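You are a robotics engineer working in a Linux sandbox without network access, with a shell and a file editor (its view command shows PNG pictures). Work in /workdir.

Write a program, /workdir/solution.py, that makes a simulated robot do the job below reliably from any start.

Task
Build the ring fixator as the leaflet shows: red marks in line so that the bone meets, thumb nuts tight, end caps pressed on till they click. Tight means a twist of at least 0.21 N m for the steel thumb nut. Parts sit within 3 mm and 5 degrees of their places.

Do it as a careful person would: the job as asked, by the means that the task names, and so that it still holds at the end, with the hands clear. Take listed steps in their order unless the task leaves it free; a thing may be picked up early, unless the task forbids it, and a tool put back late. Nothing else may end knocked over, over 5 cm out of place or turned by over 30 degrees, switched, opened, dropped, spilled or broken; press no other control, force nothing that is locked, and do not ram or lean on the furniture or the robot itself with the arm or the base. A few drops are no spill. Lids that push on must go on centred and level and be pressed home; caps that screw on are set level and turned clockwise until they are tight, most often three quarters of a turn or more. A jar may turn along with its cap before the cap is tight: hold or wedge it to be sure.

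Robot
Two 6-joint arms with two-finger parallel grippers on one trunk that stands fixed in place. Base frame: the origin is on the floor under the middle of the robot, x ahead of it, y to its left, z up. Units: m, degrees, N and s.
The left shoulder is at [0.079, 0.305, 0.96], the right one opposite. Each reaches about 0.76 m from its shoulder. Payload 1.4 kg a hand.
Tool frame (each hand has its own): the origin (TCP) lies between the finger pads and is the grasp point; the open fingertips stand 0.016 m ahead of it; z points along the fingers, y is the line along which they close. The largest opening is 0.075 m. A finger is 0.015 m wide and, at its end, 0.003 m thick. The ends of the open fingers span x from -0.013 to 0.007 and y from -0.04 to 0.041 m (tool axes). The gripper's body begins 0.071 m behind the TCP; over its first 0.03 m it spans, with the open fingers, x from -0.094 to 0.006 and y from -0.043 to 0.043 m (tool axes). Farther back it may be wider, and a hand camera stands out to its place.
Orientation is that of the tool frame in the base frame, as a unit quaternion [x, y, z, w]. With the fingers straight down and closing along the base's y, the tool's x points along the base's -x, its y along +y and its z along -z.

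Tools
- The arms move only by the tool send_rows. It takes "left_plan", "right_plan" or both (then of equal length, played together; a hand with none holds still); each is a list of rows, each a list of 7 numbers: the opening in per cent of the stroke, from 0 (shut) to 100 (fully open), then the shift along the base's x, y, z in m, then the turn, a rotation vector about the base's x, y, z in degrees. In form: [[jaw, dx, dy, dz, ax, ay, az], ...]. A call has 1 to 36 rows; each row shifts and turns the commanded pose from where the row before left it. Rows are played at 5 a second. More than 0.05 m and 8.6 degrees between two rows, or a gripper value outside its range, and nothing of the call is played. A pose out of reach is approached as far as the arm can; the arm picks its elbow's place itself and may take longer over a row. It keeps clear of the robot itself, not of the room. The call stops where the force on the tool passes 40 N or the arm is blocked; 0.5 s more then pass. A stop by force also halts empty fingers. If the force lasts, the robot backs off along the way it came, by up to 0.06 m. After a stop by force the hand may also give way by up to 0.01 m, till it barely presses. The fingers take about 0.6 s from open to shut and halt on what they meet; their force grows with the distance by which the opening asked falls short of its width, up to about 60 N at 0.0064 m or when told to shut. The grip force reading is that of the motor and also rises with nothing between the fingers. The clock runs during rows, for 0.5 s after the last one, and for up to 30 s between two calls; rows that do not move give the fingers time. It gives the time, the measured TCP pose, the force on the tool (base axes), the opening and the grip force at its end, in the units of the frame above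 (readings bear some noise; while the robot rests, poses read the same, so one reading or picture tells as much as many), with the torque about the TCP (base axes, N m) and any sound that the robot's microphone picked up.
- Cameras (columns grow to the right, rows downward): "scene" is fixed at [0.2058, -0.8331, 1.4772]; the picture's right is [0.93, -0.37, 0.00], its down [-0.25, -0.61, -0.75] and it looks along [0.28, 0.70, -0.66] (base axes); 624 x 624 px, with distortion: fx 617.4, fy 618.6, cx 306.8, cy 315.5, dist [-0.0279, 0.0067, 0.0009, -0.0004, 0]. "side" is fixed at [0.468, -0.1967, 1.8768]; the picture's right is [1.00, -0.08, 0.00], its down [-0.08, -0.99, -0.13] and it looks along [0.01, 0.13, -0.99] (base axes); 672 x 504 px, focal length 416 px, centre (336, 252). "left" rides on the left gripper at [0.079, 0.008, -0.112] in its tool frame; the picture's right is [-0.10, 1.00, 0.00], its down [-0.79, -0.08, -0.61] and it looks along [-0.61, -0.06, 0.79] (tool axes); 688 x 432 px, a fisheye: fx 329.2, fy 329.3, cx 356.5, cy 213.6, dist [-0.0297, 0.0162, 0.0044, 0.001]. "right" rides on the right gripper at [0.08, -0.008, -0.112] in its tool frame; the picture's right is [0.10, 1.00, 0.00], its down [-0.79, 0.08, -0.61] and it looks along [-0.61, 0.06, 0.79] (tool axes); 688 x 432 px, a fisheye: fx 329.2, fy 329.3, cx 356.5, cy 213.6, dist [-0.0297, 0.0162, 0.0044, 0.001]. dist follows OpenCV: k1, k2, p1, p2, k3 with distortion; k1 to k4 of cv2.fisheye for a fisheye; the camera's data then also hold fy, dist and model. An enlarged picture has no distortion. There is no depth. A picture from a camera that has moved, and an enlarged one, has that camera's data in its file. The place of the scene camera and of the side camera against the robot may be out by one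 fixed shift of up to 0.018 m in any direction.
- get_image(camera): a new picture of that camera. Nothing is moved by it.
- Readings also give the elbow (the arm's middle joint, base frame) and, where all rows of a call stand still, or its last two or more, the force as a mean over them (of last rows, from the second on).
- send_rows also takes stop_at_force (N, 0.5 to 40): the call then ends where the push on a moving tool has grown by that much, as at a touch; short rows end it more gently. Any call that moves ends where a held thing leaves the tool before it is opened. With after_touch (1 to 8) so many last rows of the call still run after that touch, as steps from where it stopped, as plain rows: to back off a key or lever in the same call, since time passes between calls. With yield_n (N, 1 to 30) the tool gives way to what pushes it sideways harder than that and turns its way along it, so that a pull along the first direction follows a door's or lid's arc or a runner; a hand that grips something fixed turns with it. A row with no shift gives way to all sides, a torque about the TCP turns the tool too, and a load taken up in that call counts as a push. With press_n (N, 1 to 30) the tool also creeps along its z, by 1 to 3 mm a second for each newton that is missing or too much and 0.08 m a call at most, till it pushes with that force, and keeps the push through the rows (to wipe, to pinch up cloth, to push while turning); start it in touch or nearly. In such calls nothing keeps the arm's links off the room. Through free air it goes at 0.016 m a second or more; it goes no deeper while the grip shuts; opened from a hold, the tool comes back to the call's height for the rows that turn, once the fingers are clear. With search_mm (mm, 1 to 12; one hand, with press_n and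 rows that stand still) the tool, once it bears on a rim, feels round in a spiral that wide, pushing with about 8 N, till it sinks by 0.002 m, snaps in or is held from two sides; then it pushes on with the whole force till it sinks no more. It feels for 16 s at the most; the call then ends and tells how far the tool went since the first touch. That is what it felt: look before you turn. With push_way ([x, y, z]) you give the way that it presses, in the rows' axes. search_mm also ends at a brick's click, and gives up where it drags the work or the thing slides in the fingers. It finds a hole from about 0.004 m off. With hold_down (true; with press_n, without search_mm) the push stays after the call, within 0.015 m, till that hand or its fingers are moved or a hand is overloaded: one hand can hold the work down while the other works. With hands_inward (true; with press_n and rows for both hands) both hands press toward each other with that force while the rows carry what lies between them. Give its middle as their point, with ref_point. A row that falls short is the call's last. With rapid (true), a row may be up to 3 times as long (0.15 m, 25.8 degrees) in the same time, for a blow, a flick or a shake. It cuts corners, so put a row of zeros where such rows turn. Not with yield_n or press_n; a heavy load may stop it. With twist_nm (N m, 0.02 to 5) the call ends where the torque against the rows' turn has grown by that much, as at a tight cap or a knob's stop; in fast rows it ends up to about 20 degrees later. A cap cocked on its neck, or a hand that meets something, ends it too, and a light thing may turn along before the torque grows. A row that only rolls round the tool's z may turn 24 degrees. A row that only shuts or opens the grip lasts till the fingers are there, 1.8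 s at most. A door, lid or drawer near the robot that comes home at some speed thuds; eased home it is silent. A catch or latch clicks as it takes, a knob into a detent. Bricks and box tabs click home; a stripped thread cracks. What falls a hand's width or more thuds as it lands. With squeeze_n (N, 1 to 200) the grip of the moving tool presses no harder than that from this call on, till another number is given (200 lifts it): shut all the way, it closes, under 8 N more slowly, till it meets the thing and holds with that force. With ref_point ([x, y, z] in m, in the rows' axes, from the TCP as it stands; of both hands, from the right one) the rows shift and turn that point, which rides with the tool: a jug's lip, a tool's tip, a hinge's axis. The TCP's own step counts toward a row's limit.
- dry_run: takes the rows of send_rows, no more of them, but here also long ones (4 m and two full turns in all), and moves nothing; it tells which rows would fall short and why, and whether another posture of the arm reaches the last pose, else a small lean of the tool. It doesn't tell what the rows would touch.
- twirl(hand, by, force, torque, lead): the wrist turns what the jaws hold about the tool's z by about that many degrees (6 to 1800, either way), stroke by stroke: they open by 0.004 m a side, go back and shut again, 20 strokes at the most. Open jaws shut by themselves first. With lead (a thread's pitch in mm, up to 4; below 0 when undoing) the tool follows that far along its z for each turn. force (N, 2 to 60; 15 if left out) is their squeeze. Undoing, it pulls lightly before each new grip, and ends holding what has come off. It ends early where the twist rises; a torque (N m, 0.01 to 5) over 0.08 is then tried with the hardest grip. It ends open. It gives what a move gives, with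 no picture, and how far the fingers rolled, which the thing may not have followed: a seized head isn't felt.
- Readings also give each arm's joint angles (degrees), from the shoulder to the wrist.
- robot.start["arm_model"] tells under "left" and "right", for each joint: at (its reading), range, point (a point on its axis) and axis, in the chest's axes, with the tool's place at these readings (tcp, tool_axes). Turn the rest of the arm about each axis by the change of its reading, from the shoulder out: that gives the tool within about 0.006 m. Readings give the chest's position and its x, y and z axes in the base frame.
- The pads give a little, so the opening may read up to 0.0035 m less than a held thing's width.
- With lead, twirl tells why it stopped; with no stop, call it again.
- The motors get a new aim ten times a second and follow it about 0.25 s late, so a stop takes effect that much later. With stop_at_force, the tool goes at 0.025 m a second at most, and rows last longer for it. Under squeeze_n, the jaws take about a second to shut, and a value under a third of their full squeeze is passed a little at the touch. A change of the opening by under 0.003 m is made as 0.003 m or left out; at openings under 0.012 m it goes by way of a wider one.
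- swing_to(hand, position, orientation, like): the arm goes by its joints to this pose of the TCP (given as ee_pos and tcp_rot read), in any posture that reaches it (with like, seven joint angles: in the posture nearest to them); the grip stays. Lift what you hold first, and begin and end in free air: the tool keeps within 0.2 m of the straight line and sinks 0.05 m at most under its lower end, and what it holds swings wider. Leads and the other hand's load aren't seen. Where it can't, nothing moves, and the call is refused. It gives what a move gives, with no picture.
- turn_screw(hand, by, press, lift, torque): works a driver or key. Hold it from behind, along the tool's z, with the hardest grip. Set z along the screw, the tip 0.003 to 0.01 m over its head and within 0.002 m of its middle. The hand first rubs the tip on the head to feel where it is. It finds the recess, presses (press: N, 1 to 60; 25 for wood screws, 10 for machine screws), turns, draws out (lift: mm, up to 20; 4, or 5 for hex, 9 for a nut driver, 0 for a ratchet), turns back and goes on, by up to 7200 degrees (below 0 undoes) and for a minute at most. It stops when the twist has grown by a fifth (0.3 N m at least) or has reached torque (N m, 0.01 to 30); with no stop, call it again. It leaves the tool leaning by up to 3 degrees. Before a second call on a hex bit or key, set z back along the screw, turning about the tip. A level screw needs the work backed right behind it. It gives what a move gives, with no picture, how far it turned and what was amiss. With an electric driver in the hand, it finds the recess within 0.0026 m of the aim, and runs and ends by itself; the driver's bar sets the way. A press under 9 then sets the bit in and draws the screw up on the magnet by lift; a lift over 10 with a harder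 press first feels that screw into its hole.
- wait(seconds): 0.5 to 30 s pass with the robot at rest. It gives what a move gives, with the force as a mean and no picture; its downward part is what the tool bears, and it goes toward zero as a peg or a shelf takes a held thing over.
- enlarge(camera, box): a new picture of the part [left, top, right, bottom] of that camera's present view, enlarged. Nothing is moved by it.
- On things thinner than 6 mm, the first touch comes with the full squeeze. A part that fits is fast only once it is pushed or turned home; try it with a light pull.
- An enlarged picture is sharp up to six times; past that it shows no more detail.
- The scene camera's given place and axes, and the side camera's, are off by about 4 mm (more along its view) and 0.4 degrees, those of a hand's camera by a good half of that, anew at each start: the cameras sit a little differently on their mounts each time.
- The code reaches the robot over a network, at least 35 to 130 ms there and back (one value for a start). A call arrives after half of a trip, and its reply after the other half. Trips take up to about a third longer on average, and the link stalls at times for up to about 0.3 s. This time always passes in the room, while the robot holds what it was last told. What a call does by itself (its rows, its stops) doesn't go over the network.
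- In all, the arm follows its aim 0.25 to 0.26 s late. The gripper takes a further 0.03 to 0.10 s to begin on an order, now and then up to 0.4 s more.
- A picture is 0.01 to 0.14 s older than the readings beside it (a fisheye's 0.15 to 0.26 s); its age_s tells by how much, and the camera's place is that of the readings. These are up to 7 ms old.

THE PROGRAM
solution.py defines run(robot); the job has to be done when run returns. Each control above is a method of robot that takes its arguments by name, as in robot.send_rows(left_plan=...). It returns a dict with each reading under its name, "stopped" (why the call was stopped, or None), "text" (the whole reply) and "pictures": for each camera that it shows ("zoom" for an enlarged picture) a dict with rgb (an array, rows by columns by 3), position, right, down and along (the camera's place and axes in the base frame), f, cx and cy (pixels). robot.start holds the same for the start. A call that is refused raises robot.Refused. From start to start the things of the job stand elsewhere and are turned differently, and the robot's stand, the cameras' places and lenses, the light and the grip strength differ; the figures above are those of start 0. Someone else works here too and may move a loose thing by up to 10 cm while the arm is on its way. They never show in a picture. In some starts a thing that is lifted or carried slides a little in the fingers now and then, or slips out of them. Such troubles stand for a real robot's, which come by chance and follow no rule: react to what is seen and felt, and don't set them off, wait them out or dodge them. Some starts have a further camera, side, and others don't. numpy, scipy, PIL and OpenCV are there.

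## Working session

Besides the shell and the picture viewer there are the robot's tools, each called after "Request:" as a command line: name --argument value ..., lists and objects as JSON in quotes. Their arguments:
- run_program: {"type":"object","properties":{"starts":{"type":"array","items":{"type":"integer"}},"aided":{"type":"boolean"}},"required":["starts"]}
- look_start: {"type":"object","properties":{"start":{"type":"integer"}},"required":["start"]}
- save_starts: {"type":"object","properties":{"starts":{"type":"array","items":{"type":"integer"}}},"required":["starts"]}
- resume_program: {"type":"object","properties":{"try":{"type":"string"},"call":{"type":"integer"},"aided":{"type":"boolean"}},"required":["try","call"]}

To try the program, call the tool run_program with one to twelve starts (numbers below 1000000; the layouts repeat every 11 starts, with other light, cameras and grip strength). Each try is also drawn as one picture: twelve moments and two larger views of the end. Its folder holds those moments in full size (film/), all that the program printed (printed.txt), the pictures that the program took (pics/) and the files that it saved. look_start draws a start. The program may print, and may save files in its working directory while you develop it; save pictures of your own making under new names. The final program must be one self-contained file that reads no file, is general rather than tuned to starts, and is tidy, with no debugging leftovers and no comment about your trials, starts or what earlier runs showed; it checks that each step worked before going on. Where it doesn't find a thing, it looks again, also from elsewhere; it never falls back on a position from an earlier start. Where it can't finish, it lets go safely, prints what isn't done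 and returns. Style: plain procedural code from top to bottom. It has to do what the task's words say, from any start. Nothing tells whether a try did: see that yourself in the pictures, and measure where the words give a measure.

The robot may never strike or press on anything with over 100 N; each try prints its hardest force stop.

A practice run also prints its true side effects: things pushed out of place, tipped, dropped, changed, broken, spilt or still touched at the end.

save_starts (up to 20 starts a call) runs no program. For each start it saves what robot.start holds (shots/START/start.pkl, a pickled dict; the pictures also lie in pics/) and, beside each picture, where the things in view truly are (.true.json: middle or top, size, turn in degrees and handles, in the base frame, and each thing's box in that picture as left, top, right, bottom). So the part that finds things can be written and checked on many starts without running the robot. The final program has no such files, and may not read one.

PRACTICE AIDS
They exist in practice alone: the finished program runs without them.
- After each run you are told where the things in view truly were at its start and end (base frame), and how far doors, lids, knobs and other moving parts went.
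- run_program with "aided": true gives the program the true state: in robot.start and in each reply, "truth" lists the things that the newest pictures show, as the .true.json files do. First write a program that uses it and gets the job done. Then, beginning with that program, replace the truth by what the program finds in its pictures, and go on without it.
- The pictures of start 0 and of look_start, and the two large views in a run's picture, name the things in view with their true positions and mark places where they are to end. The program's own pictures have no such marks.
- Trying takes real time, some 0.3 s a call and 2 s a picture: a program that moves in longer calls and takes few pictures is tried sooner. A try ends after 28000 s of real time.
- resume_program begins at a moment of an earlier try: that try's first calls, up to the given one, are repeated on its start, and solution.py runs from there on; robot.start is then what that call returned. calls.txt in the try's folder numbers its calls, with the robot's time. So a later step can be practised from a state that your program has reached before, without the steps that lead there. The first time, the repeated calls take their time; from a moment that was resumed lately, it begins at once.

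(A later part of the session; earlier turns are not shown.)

```bash
cd /workdir && cat src/00_head* src/10_geom* src/20_kin* src/30_cam* src/40_move*
```

```text
"""Builds the ring fixator: spacers, rings, collars, thumb nuts and end caps, in the leaflet's order."""
import contextlib
import itertools

import cv2
import numpy as np
from scipy.optimize import least_squares, lsq_linear
from scipy.spatial import ConvexHull
from scipy.spatial.transform import Rotation

DEG = np.pi / 180
UP = np.array([0.0, 0.0, 1.0])

# The arms' build (m, radians).
SHOULDER_OUT, UPPER_ARM, FOREARM, WRIST_LINK = 0.0203, 0.264, 0.252, 0.074
ELBOW_STRAIGHT = 13.65 * DEG
WRIST_TO_TCP = np.array([0.044, 0.0, 0.1664])
JOINT_RANGE = np.array([[-140, -85, 22, -87, -87, -117], [140, 115, 172, 87, 87, 117]]) * DEG
STIFFNESS = np.array([80.0, 80, 80, 10, 10, 10])
TRIM_LIMIT = np.array([0.6, 1.2, 1.5, 2.5, 1.5, 1.5]) * DEG
STROKE = OPEN = 0.075
GRIP_POINT = np.array([0.0, 0.0, 0.009])
# The arm's column and the beam under it, from the shoulder; balls (middle and radius) round the camera, gripper and wrist.
COLUMN_R, BEAM_FRONT, BEAM_TOP = 0.085, 0.12, -0.085
HAND_BALLS = np.array([[0.088, 0, -0.123, 0.03], [-0.07, 0.04, -0.07, 0.03], [-0.07, -0.04, -0.07, 0.03], [-0.044, 0, -0.17, 0.04]])
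# Cuts through a finger: z, x of its slanted edge and thickness, in the tool's axes.
FINGER_CUTS = ((0.016, -0.007, 0.0025), (0.0, -0.0205, 0.005), (-0.012, -0.031, 0.007), (-0.024, -0.041, 0.0125),
               (-0.035, -0.05, 0.017), (-0.045, -0.067, 0.021), (-0.058, -0.095, 0.028))
# What is to be expected of the readings' errors: joint offsets, joint give per N m, the arm's footing, the camera's, and
# the slack in the first joint.
ERROR_MEAN = np.r_[np.zeros(6), np.array([0, 0.03, 0.11, 0.25, 0.3, 0.25]) * DEG, np.zeros(12), 0.11 * DEG]
ERROR_SPREAD = np.r_[np.array([0.5, 0.5, 0.6, 2.5, 1.5, 2.5]) * DEG, np.array([0.01, 0.04, 0.06, 0.15, 0.3, 0.3]) * DEG,
                     np.full(3, 0.01), np.full(3, 0.003), np.full(3, 0.0025), np.full(3, 0.0045), 0.04 * DEG]

# The fixator. Its own axes: origin under the middle of the base plate, the red mark toward -x.
TABLE_GUESS = 0.74
ROD_TOP, ROD_R, THREAD_Z, BASE_RING_Z, RING_T, TRAY_T, STAND_TOP = 0.173, 0.00295, 0.1395, 0.028, 0.006, 0.008, 0.0435
PEG_R, PEG_TOP = 0.003, 0.012
TOOTH = 15 * DEG
RODS = np.array([[0.06, 0, 0], [-0.03, 0.05196, 0], [-0.03, -0.05196, 0]])
# Parts in the leaflet's order. A part's origin is under its middle, a ring's under the middle of its plate.
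# seat: the origin's height on the fixator; grip: height and width at which it is held; hang: how far it reaches below its
# origin; care: how much is made of guiding it right down to its seat; rest: how far short of that it stops when it is only laid on.
PARTS = {
    'short spacer': dict(colour='green', r=0.008, bore=0.00435, height=0.040, seat=0.028, grip=0.032, width=0.016, hang=0, care=60),
    'blue ring': dict(colour='blue', r=0.07, height=0.035, seat=0.068, grip=0.027, width=0.024, hang=0.028, care=400, weight=0.9,
                      bolts=(30, 90, 210, 270)),
    'long spacer': dict(colour='dark', r=0.008, bore=0.00435, height=0.055, seat=0.074, grip=0.047, width=0.016, hang=0, care=60),
    'gold ring': dict(colour='gold', r=0.07, height=0.041, seat=0.129, grip=0.028, width=0.036, hang=0.033, care=400, weight=1.0,
                      bolts=(90, 150, 270, 330)),
    'collar': dict(colour='pale', r=0.0085, bore=0.00435, height=0.009, seat=0.135, grip=0.0105, width=0.017, hang=0, care=100),
    'thumb nut': dict(colour='pale', r=0.014, bore=0.00316, height=0.015, seat=0.144, grip=0.013, width=0.028, hang=0, care=1e5,
                      rest=0.006),
    'end cap': dict(colour='orange', r=0.007, bore=0, height=0.016, seat=0.163, grip=0.0135, width=0.014, hang=0, care=1e5, rest=0.001),
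}
NUT_GRIP, PITCH = 0.009, 0.001
# Twists (N m): a thumb nut has come to its seat; it is surely tight; it is aimed for.
SEATED_NM, TIGHT_NM, AIM_NM = 0.11, 0.27, 0.31
# Looks at the base: heading off the arm's own, steepness, distance, angle below the fingers, roll (degrees and m).
CALIBRATION_VIEWS = ((0, 52, 0.33, 14, 0), (30, 48, 0.28, 12, 25), (55, 45, 0.27, 16, -15), (25, 28, 0.31, 20, -20),
                     (0, 22, 0.33, 20, 0), (-25, 28, 0.31, 20, 20), (-55, 45, 0.27, 16, 15), (-30, 48, 0.28, 12, -25),
                     (0, 62, 0.29, 10, 0), (0, 35, 0.42, 14, 0))
# Looks for the parts: heading off the arm's own, steepness, and the places (x, and y to either side of the base).
TILES = ((0.42, 0.2), (0.6, 0.2), (0.42, 0.4), (0.6, 0.4))
FAR_TILES = ((0.3, 0.06), (0.26, 0.3), (0.32, 0.56), (0.52, 0.58), (0.72, 0.1), (0.74, 0.32))
SURVEY_ROUNDS = ((0, 55, TILES), (35, 55, TILES), (0, 60, FAR_TILES), (-30, 68, TILES + FAR_TILES))
CLOSE_LOOKS = ((0, 62), (40, 52), (-40, 56), (15, 75))
# Places on the table at which a part may be put down for a while, if they turn out to be bare, and where to look for more.
FRONT_STRIP = tuple((0.38, y) for y in np.arange(-0.36, 0.37, 0.18))
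SPOTS = tuple(itertools.product(np.arange(0.28, 0.57, 0.04), np.arange(-0.48, 0.49, 0.04)))


class Mishap(Exception):
    """A step went wrong, but may be tried again."""


class Unseen(Mishap):
    """A part does not show where it should."""


class Unfinished(Exception):
    """The job cannot go on."""


# ---------------------------------------------------------------- geometry

def rotv(v):
    return cv2.Rodrigues(np.asarray(v, float))[0]


def logr(R):
    return Rotation.from_matrix(R).as_rotvec()


def unit(v):
    return np.asarray(v, float) / np.linalg.norm(v)


def pose(R, p):
    T = np.eye(4)
    T[:3, :3], T[:3, 3] = R, p
    return T


def upright(p, yaw=0.0):
    return pose(rotv([0, 0, yaw]), p)


def twist(x):
    return pose(rotv(x[3:]), x[:3])


def untwist(T):
    return np.r_[T[:3, 3], logr(T[:3, :3])]


def inv(T):
    return pose(T[:3, :3].T, -T[:3, :3].T @ T[:3, 3])


def apply(T, X):
    return np.asarray(X, float) @ T[:3, :3].T + T[:3, 3]


def shifted(T, d):
    return pose(T[:3, :3], T[:3, 3] + d)


def yaw_of(T):
    return np.arctan2(T[1, 0] - T[0, 1], T[0, 0] + T[1, 1])


def lean_of(T):
    """How far a pose's z leans from upright, and toward which heading."""
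    return np.arctan2(np.hypot(*T[:2, 2]), T[2, 2]), np.arctan2(T[1, 2], T[0, 2])


def leaning(p, lean, toward):
    return pose(rotv(polar(lean, toward + np.pi / 2)), p)


def is_upright(T):
    return T[2, 2] > np.cos(4 * DEG)


def apart(A, B):
    return np.hypot(*(A[:2, 3] - B[:2, 3]))


def wrap(a):
    return (a + np.pi) % (2 * np.pi) - np.pi


def polar(r, a, z=0.0):
    return np.stack(np.broadcast_arrays(r * np.cos(a), r * np.sin(a), z), -1)


def turns(axis, a):
    """Rotation matrices about one of the three axes, for an angle or an array of angles."""
    a = np.asarray(a, float)
    R = np.zeros(a.shape + (3, 3))
    i, j = (axis + 1) % 3, (axis + 2) % 3
    R[..., axis, axis] = 1
    R[..., i, i] = R[..., j, j] = np.cos(a)
    R[..., j, i] = np.sin(a)
    R[..., i, j] = -np.sin(a)
    return R


def grip_pose(p, heading, tilt):
    """The tool's pose with its pads' grip point at p, the fingers swung by tilt from straight down toward heading."""
    R = turns(2, heading) @ turns(1, np.pi - tilt)
    T = np.zeros(R.shape[:-2] + (4, 4))
    T[..., :3, :3], T[..., :3, 3], T[..., 3, 3] = R, p - R @ GRIP_POINT, 1
    return T


# ---------------------------------------------------------------- the arms
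# Joints are counted alike for both arms: heading, shoulder, elbow, wrist pitch, wrist yaw, roll.

def chain(arm, q):
    """The tool's pose for the joint angles q, with a point on each joint's axis and those axes."""
    H = turns(2, q[0])
    pitches = (q[1], q[1] + q[2] - ELBOW_STRAIGHT, q[1] + q[2] + q[3])
    points = [arm['root'], arm['root'] + H[:, 0] * SHOULDER_OUT]
    for length, pitch in zip((UPPER_ARM, FOREARM, WRIST_LINK), pitches):
        points.append(points[-1] + H @ [length * np.sin(pitch), 0, length * np.cos(pitch)])
    W = H @ turns(1, pitches[2])
    R = W @ turns(0, q[4]) @ turns(2, q[5])
    axes = [UP, H[:, 1], H[:, 1], H[:, 1], W[:, 0], R[:, 2]]
    return pose(R, points[-1] + R @ WRIST_TO_TCP), np.array(points + points[-1:]), np.array(axes)


def fk(arm, q):
    return chain(arm, q)[0]


def ik(arm, T):
    """Joint angles for one pose or an array of poses; beyond reach the elbow comes out straight."""
    R = T[..., :3, :3]
    wrist = T[..., :3, 3] - R @ WRIST_TO_TCP - arm['root']
    heading = np.arctan2(wrist[..., 1], wrist[..., 0])
    R = turns(2, -heading) @ R
    pitch = np.arctan2(R[..., 0, 2], R[..., 2, 2]) % (2 * np.pi)
    out = np.hypot(wrist[..., 0], wrist[..., 1]) - SHOULDER_OUT - WRIST_LINK * np.sin(pitch)
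    up = wrist[..., 2] - WRIST_LINK * np.cos(pitch)
    bend = np.arccos(np.clip((out ** 2 + up ** 2 - UPPER_ARM ** 2 - FOREARM ** 2) / (2 * UPPER_ARM * FOREARM), -1, 1))
    shoulder = np.arctan2(out, up) - np.arctan2(FOREARM * np.sin(bend), UPPER_ARM + FOREARM * np.cos(bend))
    elbow = bend + ELBOW_STRAIGHT
    return np.stack([heading, shoulder, elbow, pitch - shoulder - elbow, -np.arcsin(np.clip(R[..., 1, 2], -1, 1)),
                     np.arctan2(R[..., 1, 0], R[..., 1, 1])], -1)


def footing(arm):
    """How far the whole arm is out of its place."""
    return upright(arm['root']) @ twist(arm['errors'][12:18]) @ upright(-arm['root'])


def leeway(arm, T):
    """How far (radians) the arm stays from its joints' limits and from the robot's body at these true poses."""
    T = inv(footing(arm)) @ T
    q = ik(arm, T)
    q = q - arm['errors'][:6] * (q[..., 2:3] > ELBOW_STRAIGHT + 1e-6)
    X = HAND_BALLS[:, :3] @ np.swapaxes(T[..., :3, :3], -1, -2) + T[..., None, :3, 3] - arm['root']
    room = np.minimum(np.hypot(X[..., 0], X[..., 1]) - COLUMN_R, np.maximum(X[..., 0] - BEAM_FRONT, X[..., 2] - BEAM_TOP)) - HAND_BALLS[:, 3]
    return np.minimum(np.minimum(q - JOINT_RANGE[0], JOINT_RANGE[1] - q).min(-1), 5 * room.min(-1))


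def gravity(arm, q):
    """A rough measure (N m) of the weight that each joint bears."""
    T, points, axes = chain(arm, q)
    masses = ((points[1] + points[2]) / 2, 1.2, 1), ((points[2] + points[3]) / 2, 0.9, 2), (points[3], 0.4, 2), \
        (points[4], 0.4, 3), (apply(T, [-0.035, 0, -0.09]), 0.7, 5)
    load = np.zeros(6)
    for p, mass, last in masses:
        d = p - points[:last + 1]
        load[:last + 1] += 9.81 * mass * (axes[:last + 1, 1] * d[:, 0] - axes[:last + 1, 0] * d[:, 1])
    return load


def true_pose(arm, read):
    """Where the tool truly is when it reads so."""
    x, q = arm['errors'], ik(arm, read)
    q = q + x[:6] + x[6:12] * gravity(arm, q)
    q[0] += x[24] * arm['slack']
    return footing(arm) @ fk(arm, q)


def read_for(arm, T):
    """The reading at which the tool truly is at T."""
    x, want = arm['errors'], ik(arm, inv(footing(arm)) @ T)
    q = want - x[:6] - x[6:12] * gravity(arm, want - x[:6])
    q[0] -= x[24] * arm['slack']
    return fk(arm, q)


def mount(arm):
    """The hand camera's pose in the tool's axes."""
    return arm['mount'] @ twist(arm['errors'][18:24])


def tool(arm):
    return true_pose(arm, arm['read'])


def follow_slack(arm, read):
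    """The first joint trails its motor: slack goes from -1 to 1 as the motor turns the other way."""
    heading = ik(arm, read)[0]
    arm['slack'] = np.clip(arm['slack'] - (heading - arm['heading']) / arm['errors'][24], -1, 1)
    arm['heading'] = heading


def take_readings(job, reply):
    for hand, arm in job['arms'].items():
        arm['read'] = pose(Rotation.from_quat(reply[hand + '_tcp_rot']).as_matrix(), reply[hand + '_ee_pos'])
        follow_slack(arm, arm['read'])
        arm['opening'] = reply[hand + '_opening']
        arm['force'] = np.array(reply[hand + '_force'])
        arm['torque'] = np.array(reply[hand + '_torque'])
    return reply


def new_job(robot):
    start = robot.start
    job = dict(robot=robot, arms={}, busy=None, base=None, table=TABLE_GUESS, things=[], stands=[], pegs=[], used=[], bare=set(),
               site=None, failed=[])
    for hand, side in (('left', 1), ('right', -1)):
        points = np.array(start['arm_model'][hand]['point']) @ start['chest axes'] + start['chest position']
        job['arms'][hand] = dict(hand=hand, side=side, root=np.r_[points[0, :2], points[1, 2]], jaw=OPEN, held=None, load=None,
                                 errors=ERROR_MEAN.copy(), trim=np.zeros(6), doubt=0.035, slack=0.0, heading=0.0, rests=0, heard='',
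                                 lens=start['pictures'][hand])
    take_readings(job, start)
    for arm in job['arms'].values():
        arm['aim'] = arm['read']
        arm['mount'] = inv(arm['read']) @ camera_pose(arm['lens'])
    return job


# ---------------------------------------------------------------- cameras

def camera_pose(pic):
    u, _, v = np.linalg.svd(np.array([pic['right'], pic['down'], pic['along']], float).T)
    return pose(u @ v, pic['position'])


def to_pixels(pic, X):
    """X: points in the camera's axes."""
    x, y, z = X[..., 0], X[..., 1], X[..., 2]
    if pic.get('model') == 'fisheye':
        k = pic['dist']
        r = np.hypot(x, y) + 1e-12
        t = np.minimum(np.arctan2(r, z), 1.5)
        t2 = t * t
        s = t * (1 + t2 * (k[0] + t2 * (k[1] + t2 * (k[2] + t2 * k[3])))) / r
    else:
        s = 1 / np.maximum(z, 1e-3)
    return np.stack([pic['cx'] + pic['f'] * x * s, pic['cy'] + pic.get('fy', pic['f']) * y * s], -1)


def project(pic, X):
    return to_pixels(pic, apply(inv(pic['pose']), X))


def inside(pic, uv, margin=2):
    height, width = pic['rgb'].shape[:2]
    return (uv[..., 0] > margin) & (uv[..., 1] > margin) & (uv[..., 0] < width - 1 - margin) & (uv[..., 1] < height - 1 - margin)


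def sample(image, uv, border=cv2.BORDER_REPLICATE):
    flat = np.asarray(uv, np.float32).reshape(-1, 1, 2)
    values = [cv2.remap(image, flat[i:i + 30000], None, cv2.INTER_LINEAR, borderMode=border) for i in range(0, len(flat), 30000)]
    return np.concatenate(values).reshape(uv.shape[:-1] + image.shape[2:])


def gripper_blocks(opening):
    """The fingers, body, motor and camera as convex blocks: their corners in the tool's axes."""
    blocks = []
    for side in (-1, 1):
        cuts = [[[x, side * (opening / 2 + y), z] for x in (back, 0.006) for y in (0, thick)] for z, back, thick in FINGER_CUTS]
        blocks += [a + b for a, b in zip(cuts, cuts[1:])]
    wide = max(0.043, opening / 2 + 0.028)
    blocks.append([[x, y, z] for x in (-0.095, 0.008) for y in (-wide, wide) for z in (-0.058, -0.08)])
    blocks.append([polar(0.03, a, z) - [WRIST_TO_TCP[0], 0, 0] for a in np.arange(12) * np.pi / 6 for z in (-0.08, -0.21)])
    return [np.array(b) for b in blocks]


def cover(pic, blocks):
    """Marks the blocks (corners in the base frame) as parts of the picture that show nothing of use."""
    for block in blocks:
        X = apply(inv(pic['pose']), block)
        X = X[X[:, 2] > 0.01]
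        if len(X) > 2:
            between = (X[:, None] + X[None]).reshape(-1, 3) / 2
            cv2.fillConvexPoly(pic['covered'], cv2.convexHull(np.clip(to_pixels(pic, between), -9000, 9000).astype(np.int32)), 1)


def prepare(job, arm, pic):
    """Adds the camera's true pose, a smoothed copy and the part that grippers hide."""
    pic = dict(pic, read=camera_pose(pic) @ inv(arm['mount']))
    pic['tool'] = true_pose(arm, pic['read'])
    pic['pose'] = pic['tool'] @ mount(arm)
    pic['soft'] = cv2.GaussianBlur(np.sqrt(pic['rgb'].astype(np.float32) / 255 + 0.02), (0, 0), 0.8)
    pic['covered'] = np.zeros(pic['rgb'].shape[:2], np.uint8)
    cover(pic, [apply(pic['tool'], b) for b in gripper_blocks(arm['opening'])[:-1]])
    grow = 2 * int(pic['f'] * arm['doubt']) + 1
    pic['covered'] = cv2.dilate(pic['covered'], cv2.getStructuringElement(cv2.MORPH_ELLIPSE, (grow, grow)))
    return pic


def photo(job, arm, X=None, spare=12):
    """A picture from the hand's camera: all of its view, or enlarged to the points X."""
    if X is None:
        return prepare(job, arm, job['robot'].get_image(camera=arm['hand'])['pictures'][arm['hand']])
    height, width = arm['lens']['rgb'].shape[:2]
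    uv = to_pixels(arm['lens'], apply(inv(tool(arm) @ mount(arm)), X)).reshape(-1, 2)
    uv = np.clip(uv, 0, [width, height])
    half = int(np.clip(np.ptp(uv, axis=0).max() / 2 + spare, 58, height / 2))
    u, v = np.clip((uv.min(0) + uv.max(0)) / 2, half, [width - half, height - half]).astype(int).tolist()
    reply = job['robot'].enlarge(camera=arm['hand'], box=[u - half, v - half, u + half, v + half])
    return prepare(job, arm, reply['pictures']['zoom'])


# ---------------------------------------------------------------- moving

def play(job, arm, poses, **options):
    """Sends the hand through these poses (as they are to read), one to a row; rows count in steps of 0.1 mm and 0.01 degrees."""
    rows, aims, job['busy'] = [], [arm['aim']], arm
    for T in poses:
        shift, turn = T[:3, 3] - aims[-1][:3, 3], logr(T[:3, :3] @ aims[-1][:3, :3].T) / DEG
        n = 1 + int(max(np.linalg.norm(shift) / 0.048, np.linalg.norm(turn) / 8.4))
        shift, turn = (shift / n).round(4), (turn / n).round(2)
        for _ in range(n):
            rows.append(np.r_[np.clip(100 * arm['jaw'] / STROKE, 0, 100), shift, turn].tolist())
            aims.append(pose(rotv(turn * DEG) @ aims[-1][:3, :3], aims[-1][:3, 3] + shift))
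    lag = arm['read'][:3, 3] - arm['aim'][:3, 3]
    for T in poses[:-1]:
        if np.linalg.norm(T[:3, 3] - poses[-1][:3, 3]) > 0.008:
            follow_slack(arm, shifted(T, lag))
    for i in range(0, len(rows), 36):
        reply = take_readings(job, job['robot'].send_rows(**{arm['hand'] + '_plan': rows[i:i + 36]}, **options))
        stopped = reply['stopped'] or any('out of reach' in key for key in reply) and 'out of reach'
        arm.update(aim=aims[:i + 37][-1], heard=arm['heard'] + str(reply.get('heard', '')))
        if stopped:
            arm.update(aim=arm['read'], rests=0)
        if arm['load'] is not None and arm['opening'] < PARTS[arm['load']['kind']]['width'] / 3:
            arm.update(held=None, load=None)
            raise Mishap('the part has slipped out of the fingers')
        if stopped:
            raise Mishap('the %s arm was stopped (%s)' % (arm['hand'], stopped))


def between(A, B, k):
    return pose(rotv(k * logr(B[:3, :3] @ A[:3, :3].T)) @ A[:3, :3], A[:3, 3] + k * (B[:3, 3] - A[:3, 3]))


def paced(path, step):
    """The path cut into rows of at most that length, gentler at both ends."""
    gaps = [max(np.linalg.norm(B[:3, 3] - A[:3, 3]) / step, np.linalg.norm(logr(B[:3, :3] @ A[:3, :3].T)) / (7.5 * DEG), 1e-6)
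            for A, B in zip(path, path[1:])]
    along = np.r_[0, np.cumsum(gaps)]
    sizes = np.ones(1) if along[-1] < 0.5 else np.r_[0.5, np.ones(int(np.ceil(max(along[-1] - 1, 0)))), 0.5]
    marks = np.interp(np.cumsum(sizes) / sizes.sum() * along[-1], along, np.arange(len(path)))
    return [between(path[i], path[i + 1], m - i) for m in marks for i in [min(int(m), len(path) - 2)]]


def working_point(arm):
    return GRIP_POINT if arm['held'] is None else arm['held'][:3, 3]


def jacobian(arm, q):
    """How the working point shifts, and how the tool turns, with each joint."""
    T, points, axes = chain(arm, q)
    return np.cross(axes, apply(T, working_point(arm)) - points).T, axes.T


def command(arm, T, force=np.zeros(3)):
    """What to ask for, so that the tool comes to the true pose T, or, held up there, pushes its load with that force."""
    q = ik(arm, read_for(arm, T))
    weight = 0 if arm['load'] is None else PARTS[arm['load']['kind']].get('weight', 0.1)
    return fk(arm, q + arm['trim'] + (force + weight * UP) @ jacobian(arm, q)[0] / STIFFNESS)


def glide(job, arm, T, step=0.02, rest=1):
    """Moves the tool straight to the true pose T."""
    goal = command(arm, T)
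    play(job, arm, paced([arm['aim'], goal], step) + [goal] * rest)


def approach(job, arm, T):
    """Comes down to the true pose T, always from the same side, so that the joints' play and friction come out alike each time."""
    aside = np.cross(UP, unit((T[:3, 3] - arm['root']) * [1, 1, 0])) * arm['side']
    goal = command(dict(arm, slack=arm['side']), T)
    steps = [shifted(goal, s * aside + z * UP) for s, z in ((0.0035, 0.008), (0.002, 0.006), (0.0007, 0.004), (0, 0.002), (0, 0))]
    play(job, arm, paced([arm['aim'], steps[0]], 0.012) + steps)


def settle(job, arm, T, across, along, tries=4):
    """Approaches T, and trims the command until the tool rests there, within these bounds sideways and in height."""
    for _ in range(tries):
        approach(job, arm, T)
        off = apply(T, working_point(arm)) - apply(tool(arm), working_point(arm))
        if np.hypot(*off[:2]) < across and abs(off[2]) < along:
            return True
        shifts, turning = jacobian(arm, ik(arm, arm['read']))
        J = np.vstack([shifts, 0.08 * turning])
        wanted = J @ arm['trim'] + 0.8 * np.r_[off, 0.08 * logr(T[:3, :3] @ tool(arm)[:3, :3].T)]
        arm['trim'] = lsq_linear(np.vstack([J, 0.02 * np.eye(6)]), np.r_[wanted, np.zeros(6)], (-TRIM_LIMIT, TRIM_LIMIT), 'bvls').x
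    return False


def straddle(job, arm, T):
    """Lines the open fingers up over a part, and lowers them round it to the true pose T."""
    settle(job, arm, shifted(T, UP * 0.025), 0.002, 0.004, 3)
    settle(job, arm, T, 0.001, 0.001)
    if np.linalg.norm(apply(T, GRIP_POINT) - apply(tool(arm), GRIP_POINT)) > 0.005:
        raise Mishap('the fingers do not get round the part')


def set_jaw(job, arm, width, rows=3, **options):
    arm['jaw'] = width
    play(job, arm, [arm['aim']] * rows, **options)


def reachable(arm, T):
    """The commanded pose T, drawn in as far as the arm needs."""
    inward = unit((arm['root'] - T[:3, 3]) * [1, 1, 0])
    for _ in range(80):
        q = ik(arm, T)
        if q[2] > JOINT_RANGE[0, 2] + 3 * DEG and q[3] < JOINT_RANGE[1, 3]:
            break
        T = shifted(T, 0.002 * inward)
    return fk(arm, np.clip(q, *JOINT_RANGE))


def headroom(job, arm, T):
    """How far the tool has to rise from T for the hand and its load to pass over the rods."""
    load = [] if arm['load'] is None else blocks_of(arm['load']['kind'], arm['held'])
    return max(0, job['table'] + ROD_TOP + 0.022 - apply(T, np.vstack(gripper_blocks(OPEN) + CAMERA_BLOCKS + load))[:, 2].min())


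def go_over(job, arm, T, rest):
    """Takes the tool up, across and down to the true pose T."""
    goal = reachable(arm, command(arm, T))
    up, down = ([reachable(arm, shifted(P, UP * z)) for z in np.linspace(0, headroom(job, arm, true_pose(arm, P)), 7)]
                for P in (arm['aim'], goal))
    qa, qb = ik(arm, up[-1]), ik(arm, down[-1])
    across = []
    for k in np.linspace(0, 1, 25):
        P = fk(arm, qa + k * (qb - qa))
        across.append(reachable(arm, shifted(P, UP * max(0, (1 - k) * up[-1][2, 3] + k * down[-1][2, 3] - P[2, 3]))))
    play(job, arm, paced([arm['aim']] + up[1:] + across + down[::-1], 0.035) + [goal] * rest)
    if rest and arm['load'] is None:
        # A stop leaves the commanded pose in doubt; it is where the free hand comes to rest on average.
        arm['rests'] += 1
        arm['aim'] = between(arm['aim'], arm['read'], 1 / arm['rests'])


def park(job, arm):
    heading = arm['side'] * 70 * DEG
    T = grip_pose(arm['root'] + polar(0.3, heading, 0.03), heading, 15 * DEG)
    if np.linalg.norm(tool(arm)[:3, 3] - T[:3, 3]) > 0.05:
        go_over(job, arm, T, 0)


def travel(job, arm, T, rest=2):
    """Goes over to T once the other arm is out of the way."""
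    park(job, job['arms']['left' if arm['hand'] == 'right' else 'right'])
    go_over(job, arm, T, rest)
```

```bash
cd /workdir && cat src/50_plan* src/55_models* src/60_vis*
```

```text
# ---------------------------------------------------------------- room for the hand

CAMERA_BLOCKS = [np.array([[0.088, y, -0.123] + rotv([0, -37 * DEG, 0]) @ [x, 0, z]
                           for x in (-0.013, 0.013) for y in (-0.021, 0.021) for z in (-0.014, 0.014)]),
                 np.array([[x, y + s * x / 10, z] for x in (-0.016, 0.088) for y, s in ((-0.006, -1), (0.006, 1)) for z in (-0.11, -0.128)])]
CELL, MAP_ORIGIN, MAP_SHAPE = 0.002, np.array([-0.25, -0.1]), (231, 101)
HEADINGS = np.arange(-150, 151, 3) * DEG
TILTS, ANY_TILTS = np.arange(15, 66, 5) * DEG, np.arange(-125, 146, 5) * DEG
GAPE, EASE = 0.014, 0.007
EASY = 18
UNDERSIDES = {}


def underside(tilt, opening):
    """A map of how high the hand's underside is over its grip point, with a margin all round; heading along the first axis."""
    key = round(tilt, 3), round(opening, 3)
    if key not in UNDERSIDES:
        cells = MAP_ORIGIN + CELL * np.indices(MAP_SHAPE).reshape(2, -1).T
        heights = np.ones(len(cells))
        for block in gripper_blocks(opening) + CAMERA_BLOCKS:
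            planes = ConvexHull(apply(grip_pose(np.zeros(3), 0.0, tilt + 1e-3) @ twist([0, 0, 0, 1e-3, 0, 0]), block)).equations
            z = -(cells @ planes[:, :2].T + planes[:, 3] - 0.001) / np.where(np.abs(planes[:, 2]) < 1e-9, 1e-9, planes[:, 2])
            low, high = z[:, planes[:, 2] <= -1e-9].max(1), z[:, planes[:, 2] > -1e-9].min(1)
            heights = np.where(low <= high, np.minimum(heights, low), heights)
        heights = cv2.erode(heights.reshape(MAP_SHAPE), cv2.getStructuringElement(cv2.MORPH_ELLIPSE, (3, 3)))
        UNDERSIDES[key] = np.pad(heights[1:-1, 1:-1] - 0.002, 1, constant_values=1)
    return UNDERSIDES[key]


def disc(r, z, r_in=0.0):
    """Points that cover a disc or ring."""
    radii = np.linspace(r_in, r, int((r - r_in) / 0.007) + 2)
    return np.vstack([polar(s, np.linspace(0, 2 * np.pi, int(s * 1400) + 2), z) for s in radii])


def tops(thing):
    part = PARTS[thing['kind']]
    if 'ring' in thing['kind']:
        bolts = [disc(0.005, 0.0115) + polar(0.06, a * DEG) for a in part['bolts']]
        points = [disc(0.07, RING_T, 0.05), disc(part['width'] / 2, part['height'])] + bolts
    else:
        points = [disc(part['r'], z) for z in np.linspace(part['height'], 0, 1 if is_upright(thing['pose']) else 12)]
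    return apply(thing['pose'], np.vstack(points))


def obstacles(job, but=None):
    """Points on the tops of everything that is on the table."""
    points = [apply(job['base'], np.vstack([disc(ROD_R, ROD_TOP) + rod for rod in RODS] + [disc(0.071, BASE_RING_Z + 0.006, 0.05)]))]
    points += [tops(thing) for thing in job['things'] if thing is not but]
    points += [apply(T, disc(0.075, 0, 0.045)) for T in job['stands']] + [apply(T, disc(PEG_R, PEG_TOP)) for T in job['pegs']]
    return np.vstack(points)


def lowest_grip(job, p, tilt, opening, points):
    """For each heading, how low the grip point may come over the place p."""
    d = points[np.hypot(*(points - p)[:, :2].T) < 0.26] - np.r_[p[:2], 0]
    d = np.vstack([d, [0, 0, -9]])
    c, s = np.cos(HEADINGS)[:, None], np.sin(HEADINGS)[:, None]
    i = np.clip(np.rint((c * d[:, 0] + s * d[:, 1] - MAP_ORIGIN[0]) / CELL).astype(int), 0, MAP_SHAPE[0] - 1)
    j = np.clip(np.rint((c * d[:, 1] - s * d[:, 0] - MAP_ORIGIN[1]) / CELL).astype(int), 0, MAP_SHAPE[1] - 1)
    under = underside(tilt, opening)
    return np.maximum((d[:, 2] - under[i, j]).max(1), job['table'] + TRAY_T - min(under[:90].min(), under[150:].min()))


def reach(arm, p, tilt, rise):
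    """The arm's least leeway on the way from p up by rise, for each heading."""
    return np.minimum(leeway(arm, grip_pose(p, HEADINGS, tilt)), leeway(arm, grip_pose(p + UP * rise, HEADINGS, tilt)))


def seat_of(job, kind, rod):
    """The pose in which a part is to end; rings have no rod of their own."""
    return job['base'] @ upright((0 if rod is None else RODS[rod]) + UP * PARTS[kind]['seat'])


def strain(job, p, leeways):
    """A cost for each heading at p: for joints near their limits, for a hand that comes from behind, and for what has failed there."""
    costs = 2 * np.maximum(15 - leeways / DEG, 0) - 0.03 * np.minimum(leeways / DEG, 40) + 0.2 * np.maximum(np.abs(HEADINGS) / DEG - 100, 0)
    for T in job['failed']:
        costs += 4 * (apart(T, upright(p)) < 0.025) * (polar(1, HEADINGS + np.pi / 2) @ T[:3, 1] > 0.9)
    return np.where(leeways > 0, costs, np.inf)


def cramped(free):
    """A cost for headings that lie next to blocked ones."""
    return sum(1.0 - np.minimum(np.roll(free, k), np.roll(free, -k)) for k in (1, 2, 3))


def grip_place(kind, T):
    """Where a part at T is gripped; on a lying one a little high, to keep the fingertips off the table."""
    return apply(T, UP * PARTS[kind]['grip']) + UP * 0.004 * (abs(T[2, 2]) < 0.5)


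def grip_on(kind, T, heading, tilt):
    """The tool's pose on a part at T, with that tilt against the part's axis; a leaning part is taken along its lean."""
    if not is_upright(T):
        lean, toward = lean_of(T)
        heading, tilt = (toward, tilt - lean) if np.cos(heading - toward) > 0 else (toward + np.pi, tilt + lean)
    return grip_pose(grip_place(kind, T), heading, tilt)


def gripping_costs(job, arm, kind, T, tilt, points):
    """For each heading, the cost of having the hand on a part at T."""
    p, (lean, toward), costs = grip_place(kind, T), lean_of(T), np.full(len(HEADINGS), np.inf)
    for side in (0,) if is_upright(T) else (1, -1):
        slant, fits = tilt - side * lean, side * np.cos(HEADINGS - toward) >= abs(side) * np.cos(1.51 * DEG)
        if -42 * DEG < slant < 66 * DEG and fits.any():
            slant = np.round(slant / DEG) * DEG
            free = lowest_grip(job, p, slant, PARTS[kind]['width'] + GAPE, points) <= p[2]
            costs = np.where(free & fits, strain(job, p, reach(arm, p, slant, 0.04)) + cramped(free), costs)
    return costs


def placing_costs(job, arm, kind, rod, tilt, points):
    """For each heading: its cost, and how far above its seat the part has to be let go."""
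    part = PARTS[kind]
    p = apply(seat_of(job, kind, rod), UP * part['grip'])
    drops = np.maximum(lowest_grip(job, p, tilt, part['width'] + EASE, points) - p[2], 0)
    travel_on_rod = ROD_TOP - part['seat']
    costs = strain(job, p, reach(arm, p, tilt, travel_on_rod + 0.015)) + part['care'] * drops + cramped(drops < drops.min() + 0.01)
    return np.where(drops < max(travel_on_rod - 0.02, 1e-4), costs, np.inf), drops


def grips(job, things, tilts):
    """All ways of getting hold of one of these things; a lying tube may be taken by either end."""
    for thing in things:
        kind, points, poses = thing['kind'], obstacles(job, thing), [thing['pose']]
        if 'spacer' in kind and not is_upright(thing['pose']):
            poses.append(thing['pose'] @ pose(turns(0, np.pi), UP * PARTS[kind]['height']))
        for T, arm, tilt in itertools.product(poses, job['arms'].values(), tilts):
            picks = gripping_costs(job, arm, kind, T, tilt, points)
            if picks.min() < np.inf:
                yield dict(thing=thing, start=T, arm=arm, tilt=tilt, picks=picks, points=points)


def completed(way, goal, places, drops=np.zeros(len(HEADINGS))):
    """The way with the best headings for taking the part and for bringing it to goal; a ring has to come to goal's turn as well."""
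    kind, costs = way['thing']['kind'], way['picks'][:, None] + places
    if 'ring' in kind:
        costs[np.abs(wrap(HEADINGS[:, None] - HEADINGS - yaw_of(way['start']) + yaw_of(goal))) > 1.51 * DEG] = np.inf
    i, j = np.unravel_index(costs.argmin(), costs.shape)
    slant = np.arccos(-grip_on(kind, way['start'], HEADINGS[i], way['tilt'])[2, 2])
    return dict(way, goal=goal, pick=HEADINGS[i], place=HEADINGS[j], drop=drops[j], cost=costs[i, j] + 0.15 * abs(slant / DEG - 35))


def easiest(ways):
    return min((way for way in ways if way['cost'] < np.inf), key=lambda way: way['cost'], default=None)


def way_to_rod(job, things, rod):
    """The easiest way to bring one of these things to its place with one hand, or None."""
    kind = things[0]['kind']
    return easiest(completed(way, seat_of(job, kind, rod), *placing_costs(job, way['arm'], kind, rod, way['tilt'], way['points']))
                   for way in grips(job, things, TILTS))


def way_to_spot(job, things, goals, tilts=ANY_TILTS):
    """The easiest way to move one of these things to one of the goals, each a pose and the cost of going on from there, or None."""
    return easiest(completed(way, T, onward + gripping_costs(job, way['arm'], way['thing']['kind'], T, way['tilt'], way['points']))
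                   for way in grips(job, things, tilts) for T, onward in goals)


# ---------------------------------------------------------------- the parts' edges

def circle(r, z, n, centre=np.zeros(3), eye=None, side=1, least=0.0):
    """With an eye, only the arc whose outer (side 1) or inner (side -1) wall faces it."""
    a = (np.arange(n) + 0.5) * 2 * np.pi / n
    X = centre + polar(r, a, z)
    keep = slice(None) if eye is None else side * ((eye - X) * polar(1, a)).sum(1) > least * np.linalg.norm(eye - X, axis=1)
    return X[keep], polar(1, a + np.pi / 2)[keep]


def segment(a, b, n):
    a, b = np.asarray(a, float), np.asarray(b, float)
    return a + ((np.arange(n) + 0.5) / n)[:, None] * (b - a), np.tile(unit(b - a), (n, 1))


def join(parts):
    return np.vstack([p[0] for p in parts]), np.vstack([p[1] for p in parts])


def raised(edges, p):
    def model(eye):
        X, along = edges(eye - p)
        return X + p, along
    return model


def combined(models, bone):
    """Several models as one, less what the bone (its radius and top) hides."""
    def model(eye):
        X, along = join([(np.zeros((0, 3)),) * 2] + [edges(eye) for edges in models])
        d = eye - X
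        nearest = X + d * np.clip(-(X * d)[:, :2].sum(1) / (d * d)[:, :2].sum(1), 0, 1)[:, None]
        keep = (np.hypot(*nearest[:, :2].T) > bone[0]) | (nearest[:, 2] > bone[1])
        return X[keep], along[keep]
    return model


def flanks(r, z0, z1, n, eye, centre=np.zeros(3)):
    d = eye - centre
    toward, aside = np.arctan2(d[1], d[0]), np.arccos(min(r / np.hypot(d[0], d[1]), 1))
    return join([segment(centre + polar(r, a, z0), centre + polar(r, a, z1), n) for a in (toward - aside, toward + aside)])


def tube(r, z0, z1, eye, bore):
    parts = [flanks(r, z0, z1, max(6, int((z1 - z0) / 0.0012)), eye)]
    for z, beyond in ((z0, z0 - eye[2]), (z1, eye[2] - z1)):
        parts.append(circle(r, z, 40, eye=None if beyond > 0 else eye))
        if beyond > 0.1 * np.linalg.norm(eye):
            parts.append(circle(bore, z, 20))
    return join(parts)


def ring_edges(eye, z=RING_T):
    """z: the height of the ring's upper face."""
    parts = []
    for r, side in ((0.07, 1), (0.0499, -1)):
        parts += [circle(r, z, 120), circle(r, z - RING_T, 120, eye=eye, side=side, least=0.2)]
    for a in range(15, 360, 15):
        if a % 90 and a not in (30, 150, 210, 330):
            parts.append(circle(0.0037 if a % 120 == 0 else 0.00172, z, 8, polar(0.06, a * DEG)))
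    parts += [segment([-0.051, y, z], [-0.069, y, z], 10) for y in (-0.007, 0.007)]
    return join(parts)


def rod_edges(eye, rod, above=BASE_RING_Z):
    parts = [flanks(ROD_R, above, ROD_TOP - 0.001, max(6, int((ROD_TOP - above) / 0.003)), eye, rod),
             circle(0.002, ROD_TOP, 12, rod, None if eye[2] > ROD_TOP else eye)]
    if above < THREAD_Z:
        parts.append(circle(ROD_R, THREAD_Z, 16, rod, eye))
    return join(parts)


def base_edges(eye):
    corners = np.array([[1, 1, 1], [-1, 1, 1], [-1, -1, 1], [1, -1, 1]]) * [0.0838, 0.0892, 0.0115]
    return join([ring_edges(eye, BASE_RING_Z)] + [segment(corners[i], corners[i - 1], 20) for i in range(4)]
                + [rod_edges(eye, rod) for rod in RODS])


def knurl(r, z, eye=None):
    """The zigzag round a thumb nut; with an eye, only its near side."""
    corners = polar(r * np.where(np.arange(49) % 2, 0.946, 1), np.arange(49) * np.pi / 24, z)
    X, along = join([segment(a, b, 2) for a, b in zip(corners, corners[1:])])
    keep = slice(None) if eye is None else X @ unit(eye * [1, 1, 0]) > 0.3 * r
    return X[keep], along[keep]


def nut_edges(eye):
    toward, aside = np.arctan2(eye[1], eye[0]), np.arccos(min(0.014 / np.hypot(eye[0], eye[1]), 1))
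    teeth = [np.round((toward + side * aside) / TOOTH) * TOOTH for side in (-1, 1)]
    parts = [knurl(0.014, 0.0055, eye), knurl(0.014, 0.0145, eye)] + [segment(polar(0.014, a, 0.0055), polar(0.014, a, 0.0145), 12) for a in teeth]
    if eye[2] > 0.015 + 0.06 * np.linalg.norm(eye):
        parts += [knurl(0.0135, 0.015), circle(0.00316, 0.015, 24)]
    return join(parts)


def cap_edges(eye):
    below = -eye[2] / np.linalg.norm(eye)
    return join([flanks(0.007, 0, 0.013, 14, eye), circle(0.007, 0, 40, eye=None if below > 0 else eye), circle(0.007, 0.013, 40, eye=eye),
                 circle(0.004, 0.016, 24, eye=None if eye[2] > 0.016 else eye, least=below)] + [circle(0.003, 0, 16)] * int(below > 0.1))


def part_edges(kind):
    part = PARTS[kind]
    special = {'blue ring': ring_edges, 'gold ring': ring_edges, 'thumb nut': nut_edges, 'end cap': cap_edges}
    return special.get(kind, lambda eye: tube(part['r'], 0, part['height'], eye, part['bore']))


# ---------------------------------------------------------------- laying a model's edges on a picture
# A model is a function of the eye's place (in the model's axes) that gives points on its visible edges and their directions.

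def image_edges(pic, C, edges):
    """The usable edge points of a model at C (in the camera's axes), their pixels and their normals there."""
    X, along = edges(inv(C)[:3, 3])
    uv = to_pixels(pic, apply(C, X))
    d = to_pixels(pic, apply(C, X + 1e-4 * along)) - uv
    d /= np.linalg.norm(d, axis=1)[:, None] + 1e-12
    keep = inside(pic, uv) & (apply(C, X)[:, 2] > 0.02) & (sample(pic['covered'], uv) == 0)
    return X[keep], uv[keep], np.c_[-d[keep, 1], d[keep, 0]]


def nearest_edges(pic, uv, normals, half):
    """How far along each normal the likeliest edge within half pixels lies, and how strong it is."""
    steps = np.arange(-half - 2, half + 3)
    along = np.c_[normals[:, 1], -normals[:, 0]]
    profile = sum(sample(pic['soft'], (uv + k * along)[:, None] + steps[:, None] * normals[:, None]) for k in range(-2, 3))
    slope = np.linalg.norm(profile[:, 2:] - profile[:, :-2], axis=2) / 10
    a, b, c = slope[:, :-2], slope[:, 1:-1], slope[:, 2:]
    offsets = steps[2:-2] + np.clip(0.5 * (a - c) / np.minimum(a - 2 * b + c, -1e-9), -1, 1)
    score = np.where((b >= a) & (b > c) & (b > 0.004), np.sqrt(b) * np.exp(-0.5 * (offsets / (0.6 * half)) ** 2), 0)
    i, k = np.arange(len(uv)), score.argmax(1)
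    return offsets[i, k], np.where(score[i, k] > 0, b[i, k], 0)


def fit(pics, T, edges, spread, halves=(12, 8, 5, 3, 2, 2), prior=None):
    """Refines the model's pose T, which is known to within spread of prior; also gives the share of its edges that were met."""
    prior, stiff = T if prior is None else prior, np.asarray(spread, float) ** -2
    for half in halves:
        rows = [np.zeros((0, 8))]
        for pic in pics:
            C = inv(pic['pose']) @ T
            X, uv, normals = image_edges(pic, C, edges)
            if len(X):
                moves = [((to_pixels(pic, apply(C @ twist(e), X)) - uv) * normals).sum(1) / 1e-5 for e in np.eye(6) * 1e-5]
                rows.append(np.stack(moves + list(nearest_edges(pic, uv, normals, half)), 1))
        rows = np.vstack(rows)
        if len(rows) < 12:
            return T, 0.0
        J, off, strength, x = rows[:, :6], rows[:, 6], rows[:, 7], np.zeros(6)
        for scale in np.maximum(half * np.array([1, 0.6, 0.4, 0.3]), 0.6):
            w = np.minimum(strength / 0.015, 1) / (1 + ((off - J @ x) / scale) ** 2) ** 2 / (1 + half / 3)
            x = np.linalg.solve(J.T @ (J * w[:, None]) + np.diag(stiff), J.T @ (w * off) + stiff * untwist(inv(T) @ prior))
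        T = T @ twist(x)
    return T, np.mean((strength > 0) & (np.abs(off - J @ x) < 1.2))


def edge_field(image, floor=0.01):
    """The direction of the edge at each pixel as a doubled angle, of length one where the edge is clear."""
    gx, gy = cv2.Sobel(image, -1, 1, 0, scale=0.125), cv2.Sobel(image, -1, 0, 1, scale=0.125)
    xx, yy, xy = (gx * gx).sum(2), (gy * gy).sum(2), (gx * gy).sum(2)
    return cv2.GaussianBlur(np.dstack([xx - yy, 2 * xy]), (0, 0), 1) / (cv2.GaussianBlur(xx + yy, (0, 0), 1)[..., None] + floor ** 2)


def field_of(pic):
    if 'field' not in pic:
        pic['field'] = edge_field(pic['soft']) * (pic['covered'] == 0)[..., None]
    return pic['field']


def doubled(normals):
    return np.float32(np.c_[normals[:, 0] ** 2 - normals[:, 1] ** 2, 2 * normals[:, 0] * normals[:, 1]])


def agreement(pic, T, edges):
    """How well the picture's edges lie along those of the model at T."""
    X, uv, normals = image_edges(pic, inv(pic['pose']) @ T, edges)
    return 0.0 if len(X) < 12 else (sample(field_of(pic), uv) * doubled(normals)).sum(1).mean()


def slide(pic, T, edges, reach, scales=(1,), blur=1.5):
    """Shifts the model across the picture, by up to reach pixels, to where its edges agree best; also gives that agreement."""
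    C = inv(pic['pose']) @ T
    X, uv, normals = image_edges(pic, C, edges)
    if len(X) < 12:
        return T, 0.0
    pad, size = reach + 120, 2 * reach + 1
    field = cv2.copyMakeBorder(cv2.GaussianBlur(field_of(pic), (0, 0), blur), pad, pad, pad, pad, cv2.BORDER_CONSTANT)
    middle = apply(C, X.mean(0))
    centre, best = to_pixels(pic, middle), (-np.inf,)
    for scale in scales:
        corners = np.rint(centre + (uv - centre) * scale).astype(int) + pad - reach
        scores = sum(field[v:v + size, u:u + size] @ d for (u, v), d in zip(corners, doubled(normals))) / len(uv)
        best = max(best, (scores.max(), scale) + np.unravel_index(scores.argmax(), scores.shape))
    score, scale, v, u = best
    moved = middle
    for _ in range(4):
        miss = centre + [u - reach, v - reach] - to_pixels(pic, moved)
        moved = unit(moved + np.r_[miss, 0] * moved[2] / pic['f']) * np.linalg.norm(middle) / scale
    return pic['pose'] @ shifted(C, moved - middle), score


def face_view(pic, T, half, cell):
    """The picture laid out on the x-y plane of the pose T: the places, their colours and which of them are in view."""
    axis = np.arange(-half, half + cell / 2, cell)
    X = apply(T, np.stack(np.meshgrid(axis, axis, 0), -1)[:, :, 0])
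    C = apply(inv(pic['pose']), X)
    uv = to_pixels(pic, C)
    return X, sample(pic['soft'], uv), inside(pic, uv) & (C[..., 2] > 0.03) & (sample(pic['covered'], uv) == 0)


def colour_names(soft):
    """For colours taken from a picture's smoothed copy: which of them go by which name."""
    hsv = cv2.cvtColor(np.float32(soft ** 2 - 0.02).clip(0, 1).reshape(-1, 1, 3), cv2.COLOR_RGB2HSV).reshape(soft.shape)
    hue, rich, light = hsv[..., 0], hsv[..., 1], hsv[..., 2]
    return dict(red=((hue < 15) | (hue > 330)) & (rich > 0.33) & (light > 0.3),
                orange=(hue > 16) & (hue < 45) & (rich > 0.57) & (light > 0.17),
                gold=(hue > 34) & (hue < 70) & (rich > 0.25) & (light > 0.35),
                green=(hue > 95) & (hue < 175) & (rich > 0.25) & (light > 0.06),
                blue=(hue > 185) & (hue < 250) & (rich > 0.33) & (light > 0.25),
                grey=(rich < 0.25) & (light < 0.8) | (light < 0.2),
                dark=(rich < 0.45) & (light < 0.45) | (light < 0.12),
                black=(rich < 0.33) & (light < 0.2),
                pale=(rich < 0.25) & (light > 0.25))
```

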